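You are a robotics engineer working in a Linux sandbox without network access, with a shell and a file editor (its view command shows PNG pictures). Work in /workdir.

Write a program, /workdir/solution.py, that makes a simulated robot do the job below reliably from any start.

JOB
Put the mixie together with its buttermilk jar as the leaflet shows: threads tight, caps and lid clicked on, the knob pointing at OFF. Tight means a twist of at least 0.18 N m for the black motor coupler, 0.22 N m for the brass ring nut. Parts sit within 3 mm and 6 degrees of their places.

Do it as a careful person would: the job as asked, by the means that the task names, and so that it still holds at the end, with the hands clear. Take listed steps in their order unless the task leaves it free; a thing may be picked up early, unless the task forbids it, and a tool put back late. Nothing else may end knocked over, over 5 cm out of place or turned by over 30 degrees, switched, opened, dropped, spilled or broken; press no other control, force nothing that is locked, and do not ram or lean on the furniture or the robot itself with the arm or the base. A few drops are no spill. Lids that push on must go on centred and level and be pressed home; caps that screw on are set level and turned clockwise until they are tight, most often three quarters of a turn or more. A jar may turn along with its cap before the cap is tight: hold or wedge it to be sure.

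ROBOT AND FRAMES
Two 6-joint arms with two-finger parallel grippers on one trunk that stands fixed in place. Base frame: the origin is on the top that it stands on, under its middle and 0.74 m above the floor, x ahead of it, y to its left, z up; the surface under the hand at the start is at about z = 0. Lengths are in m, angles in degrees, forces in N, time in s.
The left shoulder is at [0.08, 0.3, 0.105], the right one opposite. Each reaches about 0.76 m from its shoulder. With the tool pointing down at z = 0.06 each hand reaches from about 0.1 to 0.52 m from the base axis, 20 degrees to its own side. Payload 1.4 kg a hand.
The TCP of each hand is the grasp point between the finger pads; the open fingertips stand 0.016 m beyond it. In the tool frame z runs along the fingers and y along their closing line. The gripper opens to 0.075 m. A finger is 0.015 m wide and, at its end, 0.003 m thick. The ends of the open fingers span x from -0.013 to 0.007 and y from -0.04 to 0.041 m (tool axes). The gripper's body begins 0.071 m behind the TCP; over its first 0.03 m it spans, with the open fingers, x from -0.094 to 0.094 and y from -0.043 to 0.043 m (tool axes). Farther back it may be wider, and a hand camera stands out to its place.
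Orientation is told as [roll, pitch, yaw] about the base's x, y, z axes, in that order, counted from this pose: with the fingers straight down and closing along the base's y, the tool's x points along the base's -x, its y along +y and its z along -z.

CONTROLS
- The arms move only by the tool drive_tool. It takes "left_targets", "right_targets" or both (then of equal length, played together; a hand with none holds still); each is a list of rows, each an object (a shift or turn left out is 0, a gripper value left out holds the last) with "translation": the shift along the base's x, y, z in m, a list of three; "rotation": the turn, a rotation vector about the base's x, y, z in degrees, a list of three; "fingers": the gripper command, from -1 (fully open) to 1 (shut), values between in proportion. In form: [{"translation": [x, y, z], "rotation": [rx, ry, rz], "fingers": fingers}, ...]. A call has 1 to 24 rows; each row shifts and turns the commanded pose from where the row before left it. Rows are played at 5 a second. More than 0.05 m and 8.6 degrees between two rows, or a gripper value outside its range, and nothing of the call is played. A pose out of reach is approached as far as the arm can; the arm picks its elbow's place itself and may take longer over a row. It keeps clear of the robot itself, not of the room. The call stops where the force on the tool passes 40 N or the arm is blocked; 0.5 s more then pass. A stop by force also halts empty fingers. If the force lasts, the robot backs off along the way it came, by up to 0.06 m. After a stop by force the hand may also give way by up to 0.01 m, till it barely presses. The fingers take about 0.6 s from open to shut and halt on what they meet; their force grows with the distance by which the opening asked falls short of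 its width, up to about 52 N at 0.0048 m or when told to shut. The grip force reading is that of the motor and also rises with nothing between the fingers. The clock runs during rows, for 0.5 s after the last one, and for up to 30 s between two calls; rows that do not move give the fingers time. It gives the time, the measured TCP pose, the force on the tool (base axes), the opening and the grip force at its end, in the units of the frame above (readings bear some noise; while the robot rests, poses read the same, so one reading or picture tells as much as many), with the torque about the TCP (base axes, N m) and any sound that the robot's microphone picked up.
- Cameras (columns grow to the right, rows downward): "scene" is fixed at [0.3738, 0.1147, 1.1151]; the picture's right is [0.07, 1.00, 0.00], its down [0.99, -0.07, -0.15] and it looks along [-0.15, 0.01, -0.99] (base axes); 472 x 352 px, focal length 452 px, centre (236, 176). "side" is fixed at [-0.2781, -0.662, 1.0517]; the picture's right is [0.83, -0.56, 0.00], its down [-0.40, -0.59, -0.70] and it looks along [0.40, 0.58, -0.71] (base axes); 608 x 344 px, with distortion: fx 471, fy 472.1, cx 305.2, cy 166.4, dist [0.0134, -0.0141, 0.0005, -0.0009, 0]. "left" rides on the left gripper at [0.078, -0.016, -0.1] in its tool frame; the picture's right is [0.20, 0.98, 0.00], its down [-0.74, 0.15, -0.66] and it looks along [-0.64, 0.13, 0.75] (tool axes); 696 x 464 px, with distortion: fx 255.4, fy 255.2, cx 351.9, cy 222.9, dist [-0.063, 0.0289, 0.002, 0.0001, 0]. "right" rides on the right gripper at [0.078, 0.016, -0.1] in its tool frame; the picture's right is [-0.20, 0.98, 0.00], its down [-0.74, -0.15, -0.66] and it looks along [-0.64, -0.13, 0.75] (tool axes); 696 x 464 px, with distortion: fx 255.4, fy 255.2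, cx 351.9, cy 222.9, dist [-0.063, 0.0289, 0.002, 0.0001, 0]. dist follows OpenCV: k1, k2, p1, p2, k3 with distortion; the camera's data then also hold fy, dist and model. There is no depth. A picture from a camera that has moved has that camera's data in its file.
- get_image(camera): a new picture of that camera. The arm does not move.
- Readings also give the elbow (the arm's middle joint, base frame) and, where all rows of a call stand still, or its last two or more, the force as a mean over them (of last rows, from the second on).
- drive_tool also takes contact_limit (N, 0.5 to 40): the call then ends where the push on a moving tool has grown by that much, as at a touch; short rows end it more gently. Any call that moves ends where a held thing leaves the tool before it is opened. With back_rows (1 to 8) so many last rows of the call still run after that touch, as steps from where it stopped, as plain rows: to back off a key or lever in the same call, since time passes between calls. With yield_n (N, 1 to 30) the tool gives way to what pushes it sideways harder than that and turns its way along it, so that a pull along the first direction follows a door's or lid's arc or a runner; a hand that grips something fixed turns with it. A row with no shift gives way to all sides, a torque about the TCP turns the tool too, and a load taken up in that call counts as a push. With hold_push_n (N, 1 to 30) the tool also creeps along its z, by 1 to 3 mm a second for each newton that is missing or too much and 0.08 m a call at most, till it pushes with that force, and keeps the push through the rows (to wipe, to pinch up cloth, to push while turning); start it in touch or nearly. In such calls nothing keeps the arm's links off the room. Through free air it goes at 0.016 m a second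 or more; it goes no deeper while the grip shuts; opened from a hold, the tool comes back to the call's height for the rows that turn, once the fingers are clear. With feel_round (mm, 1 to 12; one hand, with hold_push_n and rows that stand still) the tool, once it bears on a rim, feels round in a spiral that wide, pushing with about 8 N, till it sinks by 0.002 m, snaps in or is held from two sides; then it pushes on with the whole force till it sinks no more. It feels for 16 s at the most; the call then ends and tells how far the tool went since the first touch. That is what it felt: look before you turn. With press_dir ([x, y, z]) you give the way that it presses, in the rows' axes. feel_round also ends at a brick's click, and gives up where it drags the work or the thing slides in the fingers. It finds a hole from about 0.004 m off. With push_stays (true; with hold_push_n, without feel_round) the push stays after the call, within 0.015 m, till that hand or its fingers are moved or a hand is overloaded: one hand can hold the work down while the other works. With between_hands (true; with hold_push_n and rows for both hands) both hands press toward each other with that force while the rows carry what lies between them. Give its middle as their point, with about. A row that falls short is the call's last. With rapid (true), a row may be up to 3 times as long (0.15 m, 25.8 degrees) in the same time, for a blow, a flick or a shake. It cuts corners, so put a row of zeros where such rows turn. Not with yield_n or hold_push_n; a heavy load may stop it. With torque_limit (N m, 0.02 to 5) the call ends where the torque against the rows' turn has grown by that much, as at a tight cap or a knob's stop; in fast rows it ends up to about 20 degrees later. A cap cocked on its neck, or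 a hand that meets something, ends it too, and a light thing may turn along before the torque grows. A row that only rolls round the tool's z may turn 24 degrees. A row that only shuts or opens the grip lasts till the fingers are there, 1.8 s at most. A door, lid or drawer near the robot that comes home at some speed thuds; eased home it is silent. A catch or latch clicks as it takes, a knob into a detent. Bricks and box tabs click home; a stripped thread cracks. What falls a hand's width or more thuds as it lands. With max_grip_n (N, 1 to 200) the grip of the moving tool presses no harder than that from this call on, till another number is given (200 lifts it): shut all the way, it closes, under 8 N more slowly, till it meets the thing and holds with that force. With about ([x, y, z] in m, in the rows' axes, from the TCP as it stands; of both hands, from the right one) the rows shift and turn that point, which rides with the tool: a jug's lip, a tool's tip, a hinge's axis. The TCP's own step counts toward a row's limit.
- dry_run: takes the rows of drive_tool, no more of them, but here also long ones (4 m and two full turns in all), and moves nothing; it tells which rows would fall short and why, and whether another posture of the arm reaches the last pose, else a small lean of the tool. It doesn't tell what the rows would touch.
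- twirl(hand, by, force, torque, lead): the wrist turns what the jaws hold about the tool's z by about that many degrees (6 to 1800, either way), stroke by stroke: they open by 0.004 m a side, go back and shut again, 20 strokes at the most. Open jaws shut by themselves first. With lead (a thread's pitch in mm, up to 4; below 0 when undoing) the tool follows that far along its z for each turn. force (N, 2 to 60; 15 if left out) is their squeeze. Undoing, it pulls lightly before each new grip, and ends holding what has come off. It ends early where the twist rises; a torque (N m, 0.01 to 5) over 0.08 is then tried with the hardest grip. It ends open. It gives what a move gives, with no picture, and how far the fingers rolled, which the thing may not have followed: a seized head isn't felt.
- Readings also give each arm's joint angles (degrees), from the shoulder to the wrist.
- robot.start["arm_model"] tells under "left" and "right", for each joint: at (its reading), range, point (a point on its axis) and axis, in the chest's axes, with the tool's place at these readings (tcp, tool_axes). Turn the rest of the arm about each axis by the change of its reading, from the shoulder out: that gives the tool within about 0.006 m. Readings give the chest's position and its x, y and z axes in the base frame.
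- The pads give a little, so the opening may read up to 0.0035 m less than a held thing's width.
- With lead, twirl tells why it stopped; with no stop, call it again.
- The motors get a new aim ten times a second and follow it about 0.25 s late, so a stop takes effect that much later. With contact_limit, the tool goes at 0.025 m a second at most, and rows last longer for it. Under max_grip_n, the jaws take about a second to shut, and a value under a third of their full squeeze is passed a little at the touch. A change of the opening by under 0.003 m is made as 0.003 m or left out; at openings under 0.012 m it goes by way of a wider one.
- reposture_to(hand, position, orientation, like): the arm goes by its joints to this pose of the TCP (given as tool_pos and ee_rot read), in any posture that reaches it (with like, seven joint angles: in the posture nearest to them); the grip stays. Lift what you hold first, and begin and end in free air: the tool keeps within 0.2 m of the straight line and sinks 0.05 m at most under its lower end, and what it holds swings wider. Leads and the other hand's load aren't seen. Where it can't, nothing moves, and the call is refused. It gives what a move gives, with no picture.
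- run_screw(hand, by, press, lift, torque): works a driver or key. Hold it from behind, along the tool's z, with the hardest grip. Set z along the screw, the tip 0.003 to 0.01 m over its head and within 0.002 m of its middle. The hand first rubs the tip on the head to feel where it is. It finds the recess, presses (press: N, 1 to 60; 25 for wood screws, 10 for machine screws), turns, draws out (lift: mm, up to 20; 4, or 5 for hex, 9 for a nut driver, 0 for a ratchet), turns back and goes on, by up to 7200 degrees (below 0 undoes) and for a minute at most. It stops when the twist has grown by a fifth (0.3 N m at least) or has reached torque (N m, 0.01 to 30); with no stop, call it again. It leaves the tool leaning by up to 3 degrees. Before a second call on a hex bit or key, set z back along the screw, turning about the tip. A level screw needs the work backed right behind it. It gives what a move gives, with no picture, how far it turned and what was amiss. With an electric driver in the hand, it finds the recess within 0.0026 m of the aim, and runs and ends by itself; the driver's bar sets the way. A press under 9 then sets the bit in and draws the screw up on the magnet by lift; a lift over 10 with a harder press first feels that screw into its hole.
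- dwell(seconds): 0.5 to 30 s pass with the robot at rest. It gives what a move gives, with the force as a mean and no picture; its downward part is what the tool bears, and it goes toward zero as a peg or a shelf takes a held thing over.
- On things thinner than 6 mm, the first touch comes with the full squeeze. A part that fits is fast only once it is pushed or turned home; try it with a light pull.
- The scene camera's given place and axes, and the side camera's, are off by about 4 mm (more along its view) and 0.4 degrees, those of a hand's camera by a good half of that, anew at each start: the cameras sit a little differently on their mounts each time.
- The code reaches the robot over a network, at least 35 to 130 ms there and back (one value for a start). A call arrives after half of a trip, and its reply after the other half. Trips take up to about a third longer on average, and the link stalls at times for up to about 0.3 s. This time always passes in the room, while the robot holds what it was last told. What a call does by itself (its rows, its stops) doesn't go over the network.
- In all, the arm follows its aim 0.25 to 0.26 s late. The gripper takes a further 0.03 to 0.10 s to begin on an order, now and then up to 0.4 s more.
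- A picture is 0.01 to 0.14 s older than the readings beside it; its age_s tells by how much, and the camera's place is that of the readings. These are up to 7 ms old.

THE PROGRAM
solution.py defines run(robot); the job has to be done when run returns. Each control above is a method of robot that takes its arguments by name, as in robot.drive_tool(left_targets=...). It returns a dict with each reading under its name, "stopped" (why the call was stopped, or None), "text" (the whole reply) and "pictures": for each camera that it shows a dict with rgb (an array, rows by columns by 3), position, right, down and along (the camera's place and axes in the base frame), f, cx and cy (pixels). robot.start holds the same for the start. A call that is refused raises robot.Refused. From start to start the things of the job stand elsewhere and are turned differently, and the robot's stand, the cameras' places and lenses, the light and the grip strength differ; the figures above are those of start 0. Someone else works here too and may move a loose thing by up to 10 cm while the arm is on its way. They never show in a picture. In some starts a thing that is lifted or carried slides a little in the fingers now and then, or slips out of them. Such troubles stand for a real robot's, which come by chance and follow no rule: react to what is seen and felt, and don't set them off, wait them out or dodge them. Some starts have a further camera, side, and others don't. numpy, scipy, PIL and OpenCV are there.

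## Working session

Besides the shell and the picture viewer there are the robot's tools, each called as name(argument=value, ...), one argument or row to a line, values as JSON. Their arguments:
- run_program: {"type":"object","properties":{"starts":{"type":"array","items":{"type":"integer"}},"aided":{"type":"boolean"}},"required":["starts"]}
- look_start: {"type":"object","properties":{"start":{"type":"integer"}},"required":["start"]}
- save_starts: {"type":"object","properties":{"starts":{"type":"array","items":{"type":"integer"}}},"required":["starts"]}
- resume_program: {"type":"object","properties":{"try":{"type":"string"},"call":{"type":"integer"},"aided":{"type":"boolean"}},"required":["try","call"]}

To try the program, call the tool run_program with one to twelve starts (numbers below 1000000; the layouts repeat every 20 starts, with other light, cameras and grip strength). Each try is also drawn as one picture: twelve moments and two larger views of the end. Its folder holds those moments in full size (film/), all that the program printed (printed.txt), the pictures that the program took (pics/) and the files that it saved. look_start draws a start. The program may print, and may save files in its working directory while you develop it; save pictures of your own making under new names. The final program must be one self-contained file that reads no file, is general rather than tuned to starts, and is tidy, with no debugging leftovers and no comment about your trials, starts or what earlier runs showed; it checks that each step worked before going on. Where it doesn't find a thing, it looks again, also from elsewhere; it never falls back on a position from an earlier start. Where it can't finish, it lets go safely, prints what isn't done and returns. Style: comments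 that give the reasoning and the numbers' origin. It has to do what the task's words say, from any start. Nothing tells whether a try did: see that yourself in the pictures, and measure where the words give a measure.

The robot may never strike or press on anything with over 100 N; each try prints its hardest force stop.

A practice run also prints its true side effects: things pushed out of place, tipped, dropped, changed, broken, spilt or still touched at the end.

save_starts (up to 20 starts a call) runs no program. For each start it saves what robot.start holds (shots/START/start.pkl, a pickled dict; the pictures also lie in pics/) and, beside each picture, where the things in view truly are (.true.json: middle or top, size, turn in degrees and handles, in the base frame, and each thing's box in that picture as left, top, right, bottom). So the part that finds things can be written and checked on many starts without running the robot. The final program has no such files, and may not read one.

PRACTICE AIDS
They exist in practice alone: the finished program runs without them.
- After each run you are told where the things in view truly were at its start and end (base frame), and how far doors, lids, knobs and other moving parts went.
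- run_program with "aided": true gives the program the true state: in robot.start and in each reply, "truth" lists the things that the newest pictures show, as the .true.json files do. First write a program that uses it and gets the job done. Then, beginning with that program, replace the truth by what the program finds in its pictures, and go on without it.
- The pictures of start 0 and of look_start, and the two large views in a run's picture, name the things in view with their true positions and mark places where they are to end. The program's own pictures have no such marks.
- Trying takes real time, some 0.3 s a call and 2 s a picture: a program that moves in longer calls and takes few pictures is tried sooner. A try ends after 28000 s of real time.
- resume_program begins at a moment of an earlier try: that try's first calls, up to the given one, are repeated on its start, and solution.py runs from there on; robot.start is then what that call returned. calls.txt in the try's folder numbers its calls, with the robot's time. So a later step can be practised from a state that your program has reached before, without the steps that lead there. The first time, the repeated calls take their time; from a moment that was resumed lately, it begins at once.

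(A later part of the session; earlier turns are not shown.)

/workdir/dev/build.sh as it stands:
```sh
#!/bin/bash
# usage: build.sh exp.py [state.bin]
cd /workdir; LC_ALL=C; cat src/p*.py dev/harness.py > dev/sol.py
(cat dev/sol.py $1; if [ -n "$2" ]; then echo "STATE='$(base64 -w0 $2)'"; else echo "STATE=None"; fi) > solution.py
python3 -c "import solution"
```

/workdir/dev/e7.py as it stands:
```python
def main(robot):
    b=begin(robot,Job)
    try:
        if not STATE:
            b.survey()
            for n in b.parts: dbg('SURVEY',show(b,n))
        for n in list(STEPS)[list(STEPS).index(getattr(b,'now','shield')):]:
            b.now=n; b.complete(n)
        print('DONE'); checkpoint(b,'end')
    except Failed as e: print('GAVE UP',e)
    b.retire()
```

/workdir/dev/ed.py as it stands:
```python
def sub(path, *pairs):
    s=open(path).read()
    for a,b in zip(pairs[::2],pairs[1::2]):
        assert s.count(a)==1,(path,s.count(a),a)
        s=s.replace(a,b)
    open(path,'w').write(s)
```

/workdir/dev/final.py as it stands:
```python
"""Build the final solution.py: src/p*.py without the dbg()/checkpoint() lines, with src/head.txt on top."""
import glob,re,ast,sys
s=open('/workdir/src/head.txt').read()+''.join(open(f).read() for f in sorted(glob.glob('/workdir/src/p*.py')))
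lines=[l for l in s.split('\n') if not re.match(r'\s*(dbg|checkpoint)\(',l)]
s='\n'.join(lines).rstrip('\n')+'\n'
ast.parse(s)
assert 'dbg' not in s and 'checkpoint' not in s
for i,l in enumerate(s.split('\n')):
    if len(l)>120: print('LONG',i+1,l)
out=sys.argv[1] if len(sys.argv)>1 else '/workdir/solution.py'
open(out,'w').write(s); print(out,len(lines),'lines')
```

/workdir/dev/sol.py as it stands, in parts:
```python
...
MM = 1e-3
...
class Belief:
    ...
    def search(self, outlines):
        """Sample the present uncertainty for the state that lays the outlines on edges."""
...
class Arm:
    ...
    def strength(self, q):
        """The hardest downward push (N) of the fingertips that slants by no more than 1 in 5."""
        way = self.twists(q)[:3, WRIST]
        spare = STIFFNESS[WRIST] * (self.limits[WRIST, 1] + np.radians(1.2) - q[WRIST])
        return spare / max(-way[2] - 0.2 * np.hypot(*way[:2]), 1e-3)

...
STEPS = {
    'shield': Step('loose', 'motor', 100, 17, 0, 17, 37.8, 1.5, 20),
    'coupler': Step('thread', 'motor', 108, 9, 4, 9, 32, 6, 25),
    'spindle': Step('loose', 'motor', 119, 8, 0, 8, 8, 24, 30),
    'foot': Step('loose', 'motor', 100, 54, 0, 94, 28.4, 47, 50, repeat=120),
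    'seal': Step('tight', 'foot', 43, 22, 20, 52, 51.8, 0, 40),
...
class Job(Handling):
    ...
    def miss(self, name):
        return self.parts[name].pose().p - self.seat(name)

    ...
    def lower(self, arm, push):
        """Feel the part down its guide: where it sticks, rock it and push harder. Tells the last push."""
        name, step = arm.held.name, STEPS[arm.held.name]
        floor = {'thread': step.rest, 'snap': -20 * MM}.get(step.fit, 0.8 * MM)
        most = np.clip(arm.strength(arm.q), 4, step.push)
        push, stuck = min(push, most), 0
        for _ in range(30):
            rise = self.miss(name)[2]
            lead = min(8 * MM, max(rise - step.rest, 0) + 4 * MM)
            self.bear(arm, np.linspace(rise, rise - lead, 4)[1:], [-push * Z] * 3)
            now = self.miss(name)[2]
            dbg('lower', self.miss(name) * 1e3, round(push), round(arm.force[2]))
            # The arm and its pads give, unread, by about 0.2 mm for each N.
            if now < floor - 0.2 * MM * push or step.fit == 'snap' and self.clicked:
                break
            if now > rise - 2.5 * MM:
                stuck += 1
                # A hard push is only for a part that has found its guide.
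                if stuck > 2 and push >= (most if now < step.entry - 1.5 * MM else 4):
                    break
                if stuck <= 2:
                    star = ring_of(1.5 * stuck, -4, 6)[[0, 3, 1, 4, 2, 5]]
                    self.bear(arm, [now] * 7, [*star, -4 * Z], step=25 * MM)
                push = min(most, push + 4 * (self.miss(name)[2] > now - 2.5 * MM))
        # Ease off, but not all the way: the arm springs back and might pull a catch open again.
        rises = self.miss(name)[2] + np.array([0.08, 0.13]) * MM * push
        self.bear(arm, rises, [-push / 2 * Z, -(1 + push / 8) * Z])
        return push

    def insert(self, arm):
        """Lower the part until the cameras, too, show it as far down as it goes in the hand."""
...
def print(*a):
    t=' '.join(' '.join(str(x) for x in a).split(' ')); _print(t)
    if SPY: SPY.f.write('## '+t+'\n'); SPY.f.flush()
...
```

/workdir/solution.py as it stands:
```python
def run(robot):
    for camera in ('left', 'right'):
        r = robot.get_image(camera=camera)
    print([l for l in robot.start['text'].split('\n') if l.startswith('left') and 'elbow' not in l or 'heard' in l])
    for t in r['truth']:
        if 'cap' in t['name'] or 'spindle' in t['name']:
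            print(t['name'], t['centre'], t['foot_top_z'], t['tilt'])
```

View /workdir/pics/o.png

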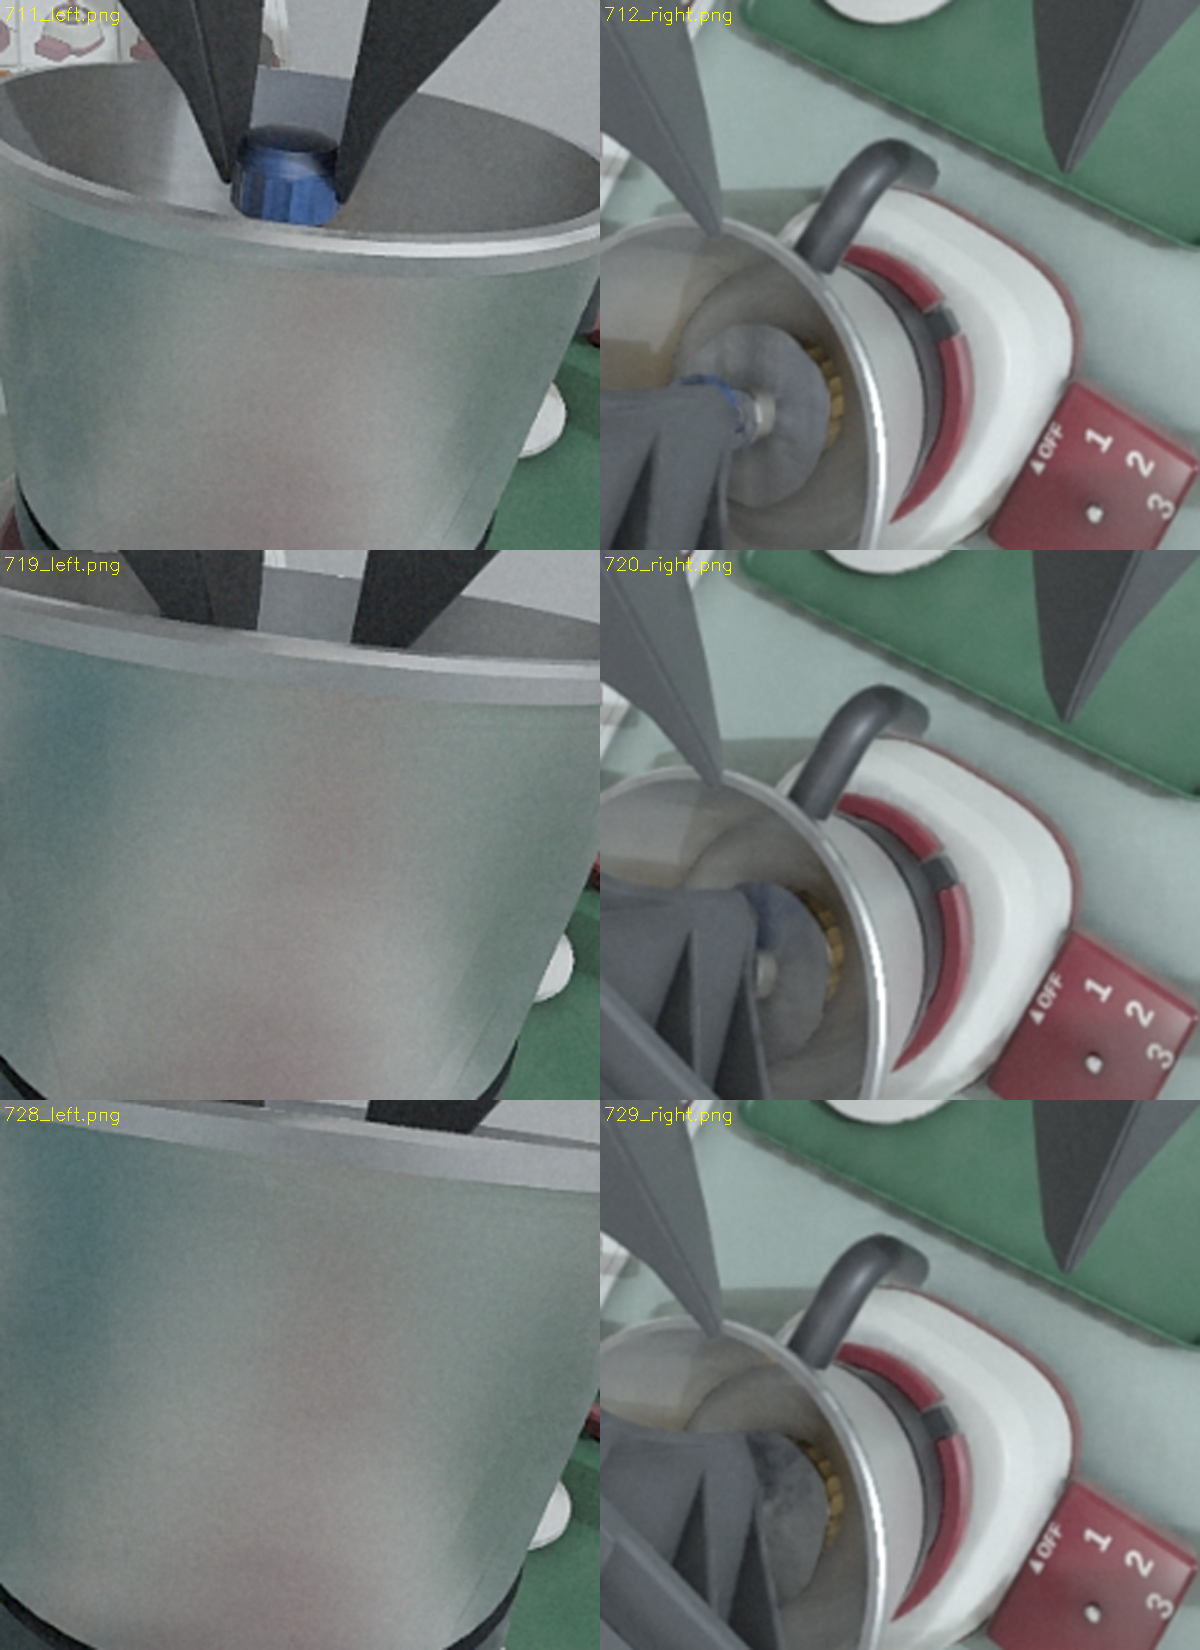

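```bash
cd /workdir; ls -la runs/042_start0 | head -20; for d in runs/042_* runs/030_* runs/029_*; do echo "== $d $(grep -A0 'grip cap' $d/calls.log | head -1)"; awk '/CHECKPOINT cap over/{f=1} /CHECKPOINT cap down|^## /{f=0} f && /lower/{printf "%s ", $0} END{print ""}' $d/calls.log | sed 's/#  lower//g; s/\[ /[/g; s/ \]/]/g' | cut -c1-330; done
```

```text
total 16604
drwxr-xr-x   2 agent agent    4096 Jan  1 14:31 .
drwxr-xr-x 165 agent agent    4096 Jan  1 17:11 ..
-rw-r--r--   1 agent agent  162798 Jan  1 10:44 calls.log
-rw-r--r--   1 agent agent   19029 Jan  1  1970 calls.txt
-rw-r--r--   1 agent agent 1138788 Jan  1  1970 film.png
-rw-r--r--   1 agent agent      48 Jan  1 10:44 printed.txt
-rw-r--r--   1 agent agent  107070 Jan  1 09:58 solution.py
-rw-r--r--   1 agent agent  359232 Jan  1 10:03 state_104.bin
-rw-r--r--   1 agent agent  359214 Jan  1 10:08 state_207.bin
-rw-r--r--   1 agent agent  359268 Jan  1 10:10 state_237.bin
-rw-r--r--   1 agent agent  356813 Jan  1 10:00 state_24.bin
-rw-r--r--   1 agent agent  359137 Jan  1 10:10 state_242.bin
-rw-r--r--   1 agent agent  359419 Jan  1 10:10 state_246.bin
-rw-r--r--   1 agent agent  359852 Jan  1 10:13 state_283.bin
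-rw-r--r--   1 agent agent  359793 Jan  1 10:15 state_300.bin
-rw-r--r--   1 agent agent  359571 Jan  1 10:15 state_304.bin
-rw-r--r--   1 agent agent  359745 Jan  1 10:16 state_330.bin
-rw-r--r--   1 agent agent  359853 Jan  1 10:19 state_356.bin
-rw-r--r--   1 agent agent  360066 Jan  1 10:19 state_360.bin
== runs/042_start0 #  grip cap left -63 38
 [-0.1 0.5 2.8] 0 0  [1.3 -0.6 0.8] 0 3  [0.9 -0.8 -0.2] 4 7  [0.3 0.2 -1.] 8 11  [-0.9 0.5 -2.3] 12 13  [-1.8 1.2 -4.1] 16 18  [-3.4 2. -10.1] 20 20 
== runs/042_start229 #  grip cap left -64 36
 [1.4 -0.1 7.4] 0 1  [1.2 0. 0.9] 0 0  [1.6 -0.3 0.9] 0 2  [0.6 0.5 -0.4] 4 6  [-0.4 0.5 -1.2] 8 9  [-1.4 1.5 -2.4] 12 13  [-2.2 2.1 -6.] 16 18 
== runs/042_start236 #  grip cap left -65 36
 [1.8 -0.9 8.5] 0 3  [1. -0.3 4.5] 0 0  [1.2 -0.2 0.9] 0 0  [1.6 -0.5 0.9] 0 3  [0.4 -0.1 -0.1] 4 6  [0.1 0.6 -0.8] 8 10  [-0.7 1.4 -2.] 12 14 
== runs/042_start237 #  grip cap left -65 36
 [0.1 0.1 5.2] 0 1  [0.7 -0.5 1.1] 0 3  [0.8 -0.5 1.] 0 3  [-1. -0. -0.3] 4 6  [-1.2 -0.1 -1.2] 8 10  [-3.1 0.7 -2.5] 12 14  [-3.6 1. -4.4] 16 18  [-5.6 0.6 -10.2] 20 18 
== runs/042_start238 #  grip cap left -65 36
 [0.4 -0.2 6.7] 0 0  [0.7 -0.4 0.8] 0 1  [0.8 -0.4 0.7] 0 2  [-0.1 0.4 -0.2] 4 6  [0.4 0.5 -0.9] 8 10  [-1.2 1.3 -2.2] 12 13  [-1.8 2.1 -5.1] 16 17 
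== runs/042_start239 #  grip cap left -65 36
 [2. -1.6 8.8] 0 3  [1.5 -1.1 6.2] 0 2  [1.2 -0.8 0.6] 0 2  [1.6 -1.3 0.7] 0 3  [0.1 -0.4 -0.8] 4 5  [-1.2 -0.3 -1.7] 8 9  [-2.8 0.2 -3.2] 12 13  [-3.5 0.6 -5.3] 16 17  [-4.7 0.9 -11.1] 20 19 
== runs/042_start240 #  grip cap left -63 38
 [0.9 -1.1 8.5] 0 1  [-0.3 -0.2 1.3] 0 1  [0.3 -0.2 1.3] 0 2  [0.1 -0.2 0.6] 4 6  [-0.4 0.4 -0.6] 8 10  [-1.1 0.4 -1.6] 12 14  [-2.5 1.2 -3.2] 16 18  [-3.5 1.5 -8.7] 20 19  [-3.1 1.8 -10.4] 20 21 
== runs/042_start241 #  grip cap left -66 34
 [-0.3 0.2 4.2] 0 1  [0.5 -0.5 0.8] 0 2  [0.6 -0.7 0.6] 0 3  [-0.5 0.5 -0.2] 4 6  [-0.9 0.3 -1.3] 8 10  [-2.3 0.9 -2.6] 12 14  [-3.3 0.7 -5.3] 16 17  [-3.6 0.5 -7.5] 16 18  [-4.8 0.9 -10.8] 20 22 
== runs/042_start242 #  grip cap left -64 36
 [-0.5 0.1 6.8] 0 0  [0.6 -0.2 1.3] 0 2  [0.4 -0.3 1.1] 0 3  [-1. 0.9 -0.2] 4 7  [-0.8 0.9 -0.8] 8 10  [-1.2 1.4 -1.8] 12 14  [-2.5 2.7 -4.] 16 18 
== runs/042_start243 #  grip cap left -65 38
 [-0.7 0.4 5.3] 0 0  [0.8 -0.5 0.9] 0 2  [1. -0.9 1.] 0 3  [0. -0.5 0.2] 4 6  [-0.6 -0.2 -0.7] 8 9  [-2.2 0.3 -1.9] 12 14  [-3. 0.4 -5.] 16 17  [-2.9 0.1 -6.5] 16 18  [-4.5 0.7 -9.9] 20 22 
== runs/042_start245 #  grip cap right -11 20
 [0.3 0.2 8.] 0 2  [0.3 0.4 1.5] 0 2  [0.4 0.5 1.1] 0 2  [-0.4 -0.8 -0.1] 4 6  [-0.6 -0.9 -1.] 8 10  [-1. -0.8 -1.8] 12 14  [-2.2 -1.5 -2.8] 16 16 
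== runs/042_start248 #  grip cap right -11 22
 [0.2 -0.2 7.] 0 1  [0.7 0.3 1.3] 0 1  [0.3 0.7 0.8] 0 1  [-0.3 -0.6 0.1] 4 6  [-0.9 -1.1 -0.6] 8 10  [-0.8 -1.3 -1.1] 12 13  [-1.3 -1.9 -2.2] 16 17 
== runs/030_start133 #  grip cap right 7 30
 [-0.2 0. 6.4] 0 1  [-0.4 0.3 0.9] 0 1  [-0.1 0.2 0.6] 0 -1  [-1.3 -1.4 -0.5] 4 6  [-1.4 -1.3 -1.8] 8 10  [-2.2 -2.1 -3.1] 12 12  [-2.8 -2.8 -5.1] 16 16 
== runs/030_start135 #  grip cap left -63 34
 [1.3 -0.6 8.4] 0 2  [0.1 -0.1 1.4] 0 1  [0.7 -0.4 1.1] 0 2  [0.6 0.6 0.1] 4 6  [0.5 1.4 -0.5] 8 10  [0.2 2.1 -1.1] 12 13  [-0.7 3.6 -4.6] 16 18 
== runs/030_start142 #  grip cap left -64 36
 [3. -1.7 9.8] 0 2  [3.3 -1.9 9.8] 0 3  [2.8 -1.7 9.] 4 7  [2.9 -2.9 8.4] 8 10  [-0.8 0.7 7.2] 0 1  [0.3 -0. 1.6] 0 2  [0.3 -0.1 1.5] 0 3  [-0.1 0.7 0.4] 4 7  [-1. 1.3 -0.4] 8 9  [-1.1 2.2 -1.2] 12 15  [-1.6 2.7 -4.2] 16 17  [-1.7 2.6 -4.9] 16 19  [-3. 4.2 -9.2] 20 20 
== runs/030_start143 #  grip cap left -65 38
 [0.2 0. 4.4] 0 2  [0.7 -0.5 1.1] 0 2  [0.9 -0.6 0.9] 0 3  [-0.2 -0.4 0.1] 4 8  [-0.9 -0.8 -0.2] 8 10  [-1.2 0.3 -2.7] 12 11  [-2.3 0. -5.7] 16 19  [-2.5 0.4 -7.5] 16 19 
== runs/030_start145 #  grip cap right -11 20
 [-0.3 -0.4 7.1] 0 0  [0.1 0.1 1.] 0 2  [0. 0.2 0.9] 0 1  [-0.7 0. -0.4] 4 8  [-1.1 -0.3 -1.] 8 12  [-1.3 -0.7 -1.9] 12 13  [-2.7 -1.9 -3.5] 16 17 
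== runs/030_start148 #  grip cap right -10 22
 [0.3 -0.7 8.4] 0 1  [0.3 -0.7 1.4] 0 1  [0.6 -0.1 1.] 0 1  [-1.1 -0.7 -0.4] 4 7  [-0.6 -0.3 -0.8] 8 9  [-1. -0.6 -1.1] 12 12  [-1.7 -0.4 -2.6] 16 16 
== runs/030_start149 #  grip cap left -64 36
 [0.1 -0.1 5.7] 0 1  [1.3 -0.5 1.2] 0 4  [1.4 -0.7 1.2] 0 4  [-0.3 -0.1 0.2] 4 7  [-0.7 0.2 -0.8] 8 12  [-2.1 0.8 -2.] 12 14  [-2.9 1.6 -6.4] 16 17 
== runs/030_start150 #  grip cap left -65 36
 [0.3 -0.1 4.4] 0 1  [-0.1 -0.1 0.4] 0 2  [0.2 -0. 0.3] 0 2  [-0.2 0.6 -0.5] 4 7  [-1.3 0.5 -1.1] 8 9  [-2.1 1.4 -3.] 12 14 
== runs/030_start151 #  grip cap left -64 36
 [0.1 -0.1 5.6] 0 1  [0.8 -0.8 1.] 0 3  [0.7 -0.9 0.9] 0 3  [-0.2 0.1 -0.] 4 7  [-0.8 0.6 -0.9] 8 11  [-1.9 1.2 -2.3] 12 11  [-2.4 1.9 -6.7] 16 17 
== runs/030_start152 #  grip cap left -65 36
 [-0. -0.5 6.5] 0 1  [0.5 -0.8 1.5] 0 4  [0.7 -0.4 1.1] 0 2  [0.1 -0.6 0.2] 4 7  [-1.3 -0. -0.7] 8 9  [-2.2 0.1 -1.5] 12 14  [-3.5 0.4 -3.1] 16 18  [-4.1 1.2 -9.2] 20 20 
== runs/030_start154 #  grip cap left -67 34
 [-0.1 0. 2.4] 0 1  [-0.3 0.2 0.5] 0 2  [-0.5 -0.2 -0.5] 4 7  [-1.9 0.3 -1.2] 8 10  [-3. 1.2 -3.4] 12 12 
== runs/030_start157 #  grip cap left -65 36
 [-0.2 -0. 3.7] 0 2  [0.5 -0.2 0.9] 0 3  [0.5 -0.2 0.8] 0 3  [-1. -0.1 -0.4] 4 6  [-1.8 0.2 -1.] 8 9  [-2.9 0.7 -3.3] 12 16 
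== runs/029_start120 #  grip cap left -63 38
 [-0. -0.4 5.8] 0 1  [1. -1. 1.4] 0 2  [1. -1.1 1.4] 0 2  [0.4 -0.3 0.6] 4 7  [-0.7 -0.1 -0.3] 8 9  [-1.4 0.7 -1.7] 12 13  [-2.2 1.2 -3.2] 16 18  [-3.5 1.9 -9.5] 20 18 
== runs/029_start121 #  grip cap left -66 34
 [0.9 -0.6 7.9] 0 2  [0.8 -0.4 1.2] 0 2  [0.8 -0.3 1.] 0 3  [-0.8 0.3 -0.2] 4 7  [-1.8 -0.2 -1.] 8 10  [-2.8 0.3 -2.] 12 15  [-4. 0.7 -5.5] 16 18 
== runs/029_start124 #  grip cap left -63 38
 [1. -0.6 8.5] 0 2  [1.7 -1.7 8.4] 0 4  [-0.5 -0.3 1.3] 0 3  [0.7 -0.3 0.5] 4 6  [-0.4 0.5 -0.3] 8 10  [-0.7 1.5 -1.4] 12 15  [-1.8 2.3 -5.3] 16 18  [-1.8 2.1 -6.] 16 19  [-3.2 3.3 -8.9] 20 21 
== runs/029_start125 #  grip cap right -11 20
 [-0.2 -0.1 6.9] 0 0  [0.1 0.5 0.9] 0 3  [0.1 0.4 0.9] 0 3  [-1.1 -0.6 -0.2] 4 6  [-1.2 -0.8 -0.9] 8 10  [-1.9 -0.6 -1.7] 12 12  [-2.6 -1.3 -3.2] 16 18 
== runs/029_start126 #  grip cap left -64 34
 [0.8 -0.2 8.3] 0 1  [1.1 -0.6 7.9] 0 3  [-0.5 0.1 1.] 0 3  [-0.8 0.3 -0.1] 4 7  [-1.3 0.8 -1.2] 8 10  [-2.3 1.7 -2.] 12 15  [-3.8 2.4 -6.] 16 18 
== runs/029_start127 #  grip cap left -65 34
 [0.7 -0.9 8.] 0 3  [0.9 -0.8 7.5] 0 3  [0.3 0. 0.8] 0 4  [0.4 -0.4 -0.1] 4 8  [-1.3 0.1 -1.1] 8 11  [-2.2 0.6 -2.4] 12 15  [-3.5 1. -5.8] 16 18  [-3.5 1.2 -8.4] 16 19 
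== runs/029_start128 #  grip cap right -10 20
 [-0.1 -0.4 5.8] 0 2  [0.9 0. 0.4] 0 6  [0.6 0.4 0.3] 0 2  [-0.4 -0.3 -0.4] 4 6  [-1.1 -0.9 -0.4] 8 9  [-0.6 -1.1 -1.4] 12 13  [-1.1 -1.4 -2.6] 16 17 
== runs/029_start133 #  grip cap right 7 32
 [0.2 0.7 7.9] 0 1  [-0.1 0.4 1.8] 0 2  [-0.2 0.6 1.4] 0 3  [-1.6 -0.7 -0.4] 4 6  [-1.5 -1.7 -1.5] 8 7  [-2.1 -1.9 -2.4] 12 12  [-3. -2.8 -4.5] 16 15 
== runs/029_start135 #  grip cap left -63 34
 [0.8 -0.2 7.5] 0 1  [0.2 -0. 0.9] 0 1  [0.8 -0.4 0.6] 0 3  [0.3 0.7 -0.1] 4 6  [0.3 1.3 -0.7] 8 11  [0.3 2.3 -1.3] 12 14  [-0.3 4. -5.6] 16 17 
== runs/029_start136 #  grip cap left -65 36
 [1.3 -0.8 9.6] 0 3  [1.7 -0.9 9.1] 0 4  [-0.6 -0. 1.6] 0 2  [0.2 0.3 0.6] 4 7  [-0.9 1.2 -0.2] 8 10  [-1.1 1.2 -0.8] 12 14  [-2.8 2.4 -2.7] 16 17  [-4.3 3.4 -8.4] 20 20 
== runs/029_start138 #  grip cap left -65 36
 [0.1 -0. 4.7] 0 1  [0.1 -0.6 0.8] 0 2  [0.2 -0.5 0.7] 0 3  [0.3 -0.1 -0.2] 4 8  [-1.1 0.8 -0.9] 8 10  [-2.3 1.4 -2.8] 12 13 
== runs/029_start139 #  grip cap left -65 36
 [-0. 0.2 5.6] 0 0  [0.6 -0.2 1.] 0 3  [0.6 -0.2 1.] 0 2  [-1.4 0.1 -0.3] 4 7  [-1.7 0.1 -1.3] 8 11  [-3.4 0.4 -2.9] 12 12  [-3.8 1.3 -4.6] 16 17  [-5. 1.5 -10.9] 20 20 
```

```bash
cd /workdir; cat > dev/lw.py <<'EOF'
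import glob,re,sys,collections
sys.path.insert(0,'dev')
from sol import STEPS
tot=collections.Counter(); caught=collections.Counter()
for d in sorted(glob.glob('runs/0[234]*/calls.log')):
    if int(d[5:8])<27: continue
    name=None; seq=[]; lines=open(d).read().split('\n')
    for k,l in enumerate(lines):
        m=re.search(r'CHECKPOINT (\w+) over',l)
        if m: name=m[1]; seq=[]; continue
        if name and l.startswith('#  lower'):
            v=[float(x) for x in re.findall(r'-?\d+\.?\d*',l)]; seq.append(v)
        elif name and seq and (l.startswith('#  look') or l.startswith('## ')):
            st=STEPS[name]; e=st.entry*1e3; thr=max(e-4,(e+st.rest*1e3)/2); tot[name]+=1
            hi=[s for s in seq if s[2]>thr]
            if len(hi)>1: caught[name]+=1
            if any(s[3]>0 for s in hi) and name!='seal':
                nxt=next((x for x in lines[k:k+12] if x.startswith('## ')),'')
                print(d[5:17],name,f'e{e:.0f}',' '.join('[%g %g %g|%g,%g]'%tuple(s) for s in seq[:8]),nxt[3:50])
            name=None
print({n:(caught[n],tot[n]) for n in STEPS})
EOF
python3 dev/lw.py
```

```text
030_start142 cap e10 [3 -1.7 9.8|0,2] [3.3 -1.9 9.8|0,3] [2.8 -1.7 9|4,7] [2.9 -2.9 8.4|8,10] cap: the cap does not enter its place
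{'shield': (0, 60), 'coupler': (0, 60), 'spindle': (0, 60), 'foot': (0, 61), 'seal': (0, 62), 'jar': (0, 84), 'nut': (0, 76), 'spacer': (0, 61), 'whipper': (0, 60), 'cap': (8, 61), 'lid': (0, 60), 'stopper': (1, 60), 'knob': (16, 60)}
```

```bash
cd /workdir; cat > dev/lw2.py <<'EOF'
import glob,re,sys,collections,numpy as np
sys.path.insert(0,'dev')
from sol import STEPS
H=collections.defaultdict(list); K=[]
for d in sorted(glob.glob('runs/0[234]*/calls.log')):
    if int(d[5:8])<27: continue
    name=None; seq=[]; lines=open(d).read().split('\n')
    for k,l in enumerate(lines):
        m=re.search(r'CHECKPOINT (\w+) over',l)
        if m: name=m[1]; seq=[]; continue
        if name and l.startswith('#  lower'):
            v=[float(x) for x in re.findall(r'-?\d+\.?\d*',l)]; seq.append(v)
        elif name and seq and (l.startswith('#  look') or l.startswith('## ')):
            z=[s[2] for s in seq]
            st=[z[i] for i in range(1,len(z)) if z[i]>z[i-1]-2.5]
            if len(st)>1: H[name].append((st[0],st[1]))
            if name=='knob' and sum(x>6.25 for x in z)>1: K.append(' '.join('[%g %g %g|%g,%g]'%tuple(s) for s in seq[:5]))
            name=None
for n,h in H.items():
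    st=STEPS[n]; h=np.array(h); print(n,len(h),'found',max(st.entry-.004,(st.entry+st.rest)/2)*1e3,'1st',np.sort(h[:,0])[-6:],'2nd',np.sort(h[:,1])[-6:])
print('\n'.join(K))
EOF
python3 dev/lw2.py
```

```text
foot 44 found 50.0 1st [ 1.4  1.5 12.9 12.9 14.6 14.9] 2nd [ 0.8  0.9  1.6 11.4 13.4 13.7]
seal 60 found 20.999999999999996 1st [19.9 20.1 20.1 20.1 20.1 20.1] 2nd [18.8 18.8 18.9 19.  19.  19. ]
cap 61 found 5.75 1st [7.9 8.4 8.6 8.6 9.1 9.8] 2nd [0.6 0.6 0.6 0.6 0.7 9. ]
lid 60 found 4.0 1st [1.4 1.4 1.4 1.4 1.6 1.7] 2nd [0.7 0.7 0.8 0.9 0.9 1. ]
stopper 60 found 5.0 1st [1.5 1.5 1.6 1.6 2.  5.7] 2nd [0.9 0.9 0.9 1.1 1.1 1.4]
knob 60 found 6.25 1st [8.8 8.9 9.  9.2 9.4 9.6] 2nd [1.4 1.5 1.5 1.5 1.7 1.8]
shield 7 found 13.000000000000002 1st [0.9 1.3 7.7 7.7 8.  8.5] 2nd [0.1 0.6 7.1 7.2 7.4 8. ]
coupler 50 found 6.500000000000001 1st [4.5 4.5 4.6 4.6 4.6 4.6] 2nd [4.1 4.1 4.1 4.1 4.1 4.2]
jar 4 found 11.3 1st [1.2 1.2 1.4 1.5] 2nd [-0.6 -0.4 -0.4  0.1]
whipper 2 found 17.5 1st [ 0.9 11.7] 2nd [ 0.3 10.8]
nut 1 found 9.500000000000002 1st [6.] 2nd [5.5]
spacer 1 found 25.500000000000004 1st [1.] 2nd [0.1]
[0.9 -0.7 9.2|0,4] [1.2 -0.3 8.7|0,6] [0.4 -0.4 1.8|0,5] [-0.2 -0.5 1.2|0,4] [-0.3 0.3 0.8|4,10]
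[0.7 -0.3 8.9|0,4] [1 -0.1 8.4|0,10] [0.4 -0.2 1.5|0,5] [-0.4 -0.5 0.7|4,10] [-1 -0.1 0.4|8,13]
[0.4 0 8.2|0,4] [0.7 -0.1 7.9|0,8] [0.4 -0.6 1.2|0,6] [-0.1 -0.2 0.5|4,8] [0.1 0.4 0.1|8,13]
[1.3 0.1 8.6|0,3] [1.1 0.2 8|0,9] [0.8 0.3 1.5|0,4] [0.3 0.1 1|4,10] [-0.5 0.1 0.1|8,14]
[0.3 -0.4 8.7|0,2] [0.5 -0.9 8.6|0,7] [0 -0.3 1.9|0,5] [0 0 1|4,9] [0.2 0.6 0.3|8,13]
[0.6 -0.5 9.1|0,4] [0.6 -0.7 8.8|0,9] [0.6 0 1.8|0,4] [0.5 -0.1 1.8|0,4] [0.4 0.4 1.4|4,7]
[0.3 -0.6 9.2|0,2] [0.5 -0.3 8.9|0,8] [0 -0.5 1.8|0,3] [-0.2 -0.1 1.5|4,8] [-0.6 0.1 0.9|8,12]
[0.6 -0.2 8.9|0,3] [0.7 -0.2 8.6|0,8] [0.9 0.3 1.7|0,5] [-0.1 -0 1.1|4,8] [-1.1 -0.5 0.7|8,13]
[1.3 -1 9.7|0,3] [1.5 -0.9 9|0,6] [-0.1 -0 1.4|0,3] [-0.1 -0.1 1.3|0,5] [-0.5 -0.1 0.6|4,8]
[0.2 -0.4 8.8|0,2] [0.5 -0.3 8.6|0,8] [0.4 0.5 1.7|0,5] [0.2 0.6 1.3|4,9] [-0.6 0.4 0.7|8,12]
[0.4 -0.4 9|0,4] [0.4 -0.6 8.8|0,9] [0.2 -0.5 1.5|0,7] [0 0 1.3|4,10] [-0.2 0.4 1.1|8,14]
[1.3 -1 9.9|0,6] [1.2 -0.6 9.2|0,8] [-0.2 -0.1 1.6|0,4] [0.3 0.6 1.3|4,9] [0.5 1.4 0.8|8,12]
[0.8 -1.7 9.7|0,5] [1 -1.5 9.6|0,9] [0.1 -0.7 1.8|0,4] [-0.5 -0.5 1.1|4,10] [-0.6 0.1 0.8|8,13]
[0.1 -0.2 8.5|0,2] [0.4 -0.3 8.3|0,8] [0.3 0 1|0,5] [-0.5 0.2 0.7|4,10] [-0.9 0.2 0.3|8,12]
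[0.5 -0.5 9.1|0,2] [0.8 -0.3 8.6|0,8] [0.1 -0.3 1.2|0,6] [-0 0 0.6|4,10] [-0.4 0.5 0.1|8,13]
[0.8 -0 9.4|0,4] [0.6 -0.3 9.4|0,9] [0.2 0.1 1.9|0,3] [-0.6 -0 1.3|4,8] [-0.7 0 0.7|8,12]
```

```bash
cd /workdir && python3 - <<'EOF'
import sys; sys.path.insert(0,'dev')
from ed import sub
sub('src/p7_job.py',
'''        most = np.clip(arm.strength(arm.q), 4, step.push)
''','''        found = max(step.entry - 4 * MM, (step.entry + step.rest) / 2)  # any higher, it may stand on the guide's tip
        most = np.clip(arm.strength(arm.q), 4, step.push)
''',
'''                # A hard push is only for a part that has found its guide.
                if stuck > 2 and push >= (most if now < step.entry - 1.5 * MM else 4):
                    break
''','''                # A part that has not found its guide gets one light rock; more could tip it over in the pads.
                if stuck > 1 and now > found or stuck > 2 and push >= most:
                    break
''',
'''                push = min(most, push + 4 * (self.miss(name)[2] > now - 2.5 * MM))
''','''                push = min(most, push + 4 * (now - 2.5 * MM < self.miss(name)[2] < found))
''')
EOF
cat src/p*.py dev/harness.py > dev/sol.py; (python3 dev/mock.py r 3 22 knob > /tmp/a.txt &  python3 dev/mock.py r 4 22 knob > /tmp/b.txt; wait); cat /tmp/a.txt /tmp/b.txt | cut -c1-260
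```

```text
ok 2 -40 -23 -3 hub[301  86] 13s knob:l36F99(d227 e29) || 
ok 10 -49 7 3 hub[273 111] 13s knob:l36F99(d240 e39) || 
ok 17 48 42 7 hub[383 145] 12s knob:l36F99(d224 e31) || 
ok 12 -68 32 -6 hub[275 139] 14s knob:l36F99(d215 e36) || 
ok 17 55 -15 -3 hub[390  88] 12s knob:l36F99(d211 e32) || 
ok 8 57 -10 -8 hub[374  -9] 13s knob:l36F99(d212 e34) || 
ok 7 -85 15 0 hub[245 121] 13s knob:l36F99(d274 e25) || 
ok 2 21 75 -4 hub[362 184] 14s knob:l34F99(d239 e27) || 
ok 10 73 55 3 hub[395 159] 12s knob:l36F99(d211 e31) || 
ok 9 -48 6 -5 hub[259 115] 13s knob:l36F99(d267 e26) || 
ok 3 -59 -24 -4 hub[276  75] 14s knob:l36F99(d272 e40) || 
ok 3 17 48 2 hub[352 147] 13s knob:l36F99(d207 e31) || 
ok 17 46 -25 -4 hub[381  78] 12s knob:l36F99(d207 e32) || 
ok 8 -31 33 -8 hub[286  34] 14s knob:l34F99(d213 e35) || 
ok 4 40 41 -1 hub[352 135] 12s knob:l34F99(d238 e33) || 
ok 7 -51 56 3 hub[279 162] 13s knob:l32F99(d244 e29) || 
ok 16 -49 -17 -8 hub[294  90] 12s knob:l36F99(d208 e34) || 
ok 12 71 9 -6 hub[414 116] 11s knob:l34F99(d212 e32) || 
ok 9 -35 50 0 hub[272 159] 13s knob:l36F99(d218 e47) || 
ok 11 61 40 -7 hub[375 147] 13s knob:l34F99(d224 e29) || 
ok 8 -78 -33 -8 hub[239 -32] 13s knob:l8F99(d201 e42) || 
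ok 19 -60 7 -2 hub[303 120] 12s knob:l34F99(d209 e34) || 
ok 17 -98 -7 8 hub[237  96] 14s knob:l36F99(d229 e40) || 
ok 1 16 -48 3 hub[347  75] 13s knob:l34F99(d214 e31) || 
ok 5 -91 -26 -7 hub[209 -22] 41s knob:r8F99(d216 e39) || 
ok 11 -79 37 8 hub[235 144] 13s knob:l36F99(d270 e25) || 
ok 13 34 69 7 hub[391 165] 12s knob:l36F99(d210 e31) || 
ok 7 75 -28 3 hub[405  78] 12s knob:l34F99(d213 e31) || 
ok 2 -70 1 -6 hub[271 110] 13s knob:l36F99(d247 e28) || 
ok 5 59 -16 0 hub[359 -12] 12s knob:l36F99(d209 e40) || 
ok 4 -78 -11 -5 hub[234  83] 13s knob:l36F99(d247 e32) || 
ok 5 -49 -28 7 hub[251 -24] 13s knob:l8F99(d192 e42) || 
ok 8 -80 4 7 hub[237   5] 11s knob:l8F99(d223 e40) || 
ok 15 -32 38 -1 hub[294 162] 12s knob:l36F99(d202 e39) || 
ok 8 90 -22 -5 hub[407 -21] 12s knob:l36F99(d214 e32) || 
ok 9 62 -37 -7 hub[369  72] 12s knob:l34F99(d214 e31) || 
ok 7 65 -11 -3 hub[395  95] 12s knob:l34F99(d226 e31) || 
ok 15 91 -26 0 hub[417  98] 11s knob:l36F99(d210 e31) || 
ok 9 50 40 7 hub[357 149] 12s knob:l36F99(d209 e32) || 
ok 5 47 -27 8 hub[347 -23] 13s knob:l36F99(d198 e37) || 
ok 8 -44 -2 -4 hub[273  -1] 13s knob:l8F99(d205 e41) || 
ok 8 -81 -14 3 hub[236 -13] 11s knob:l8F99(d204 e42) || 
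ok 2 -60 0 1 hub[281 109] 14s knob:l36F99(d202 e43) || 
ok 15 -70 -32 -8 hub[256  92] 11s knob:l36F99(d256 e36) || 
```

```bash
cd /workdir && python3 dev/final.py && cp solution.py old/final_056.py && dev/build.sh dev/e7.py
```

```text
/workdir/solution.py 1999 lines
```

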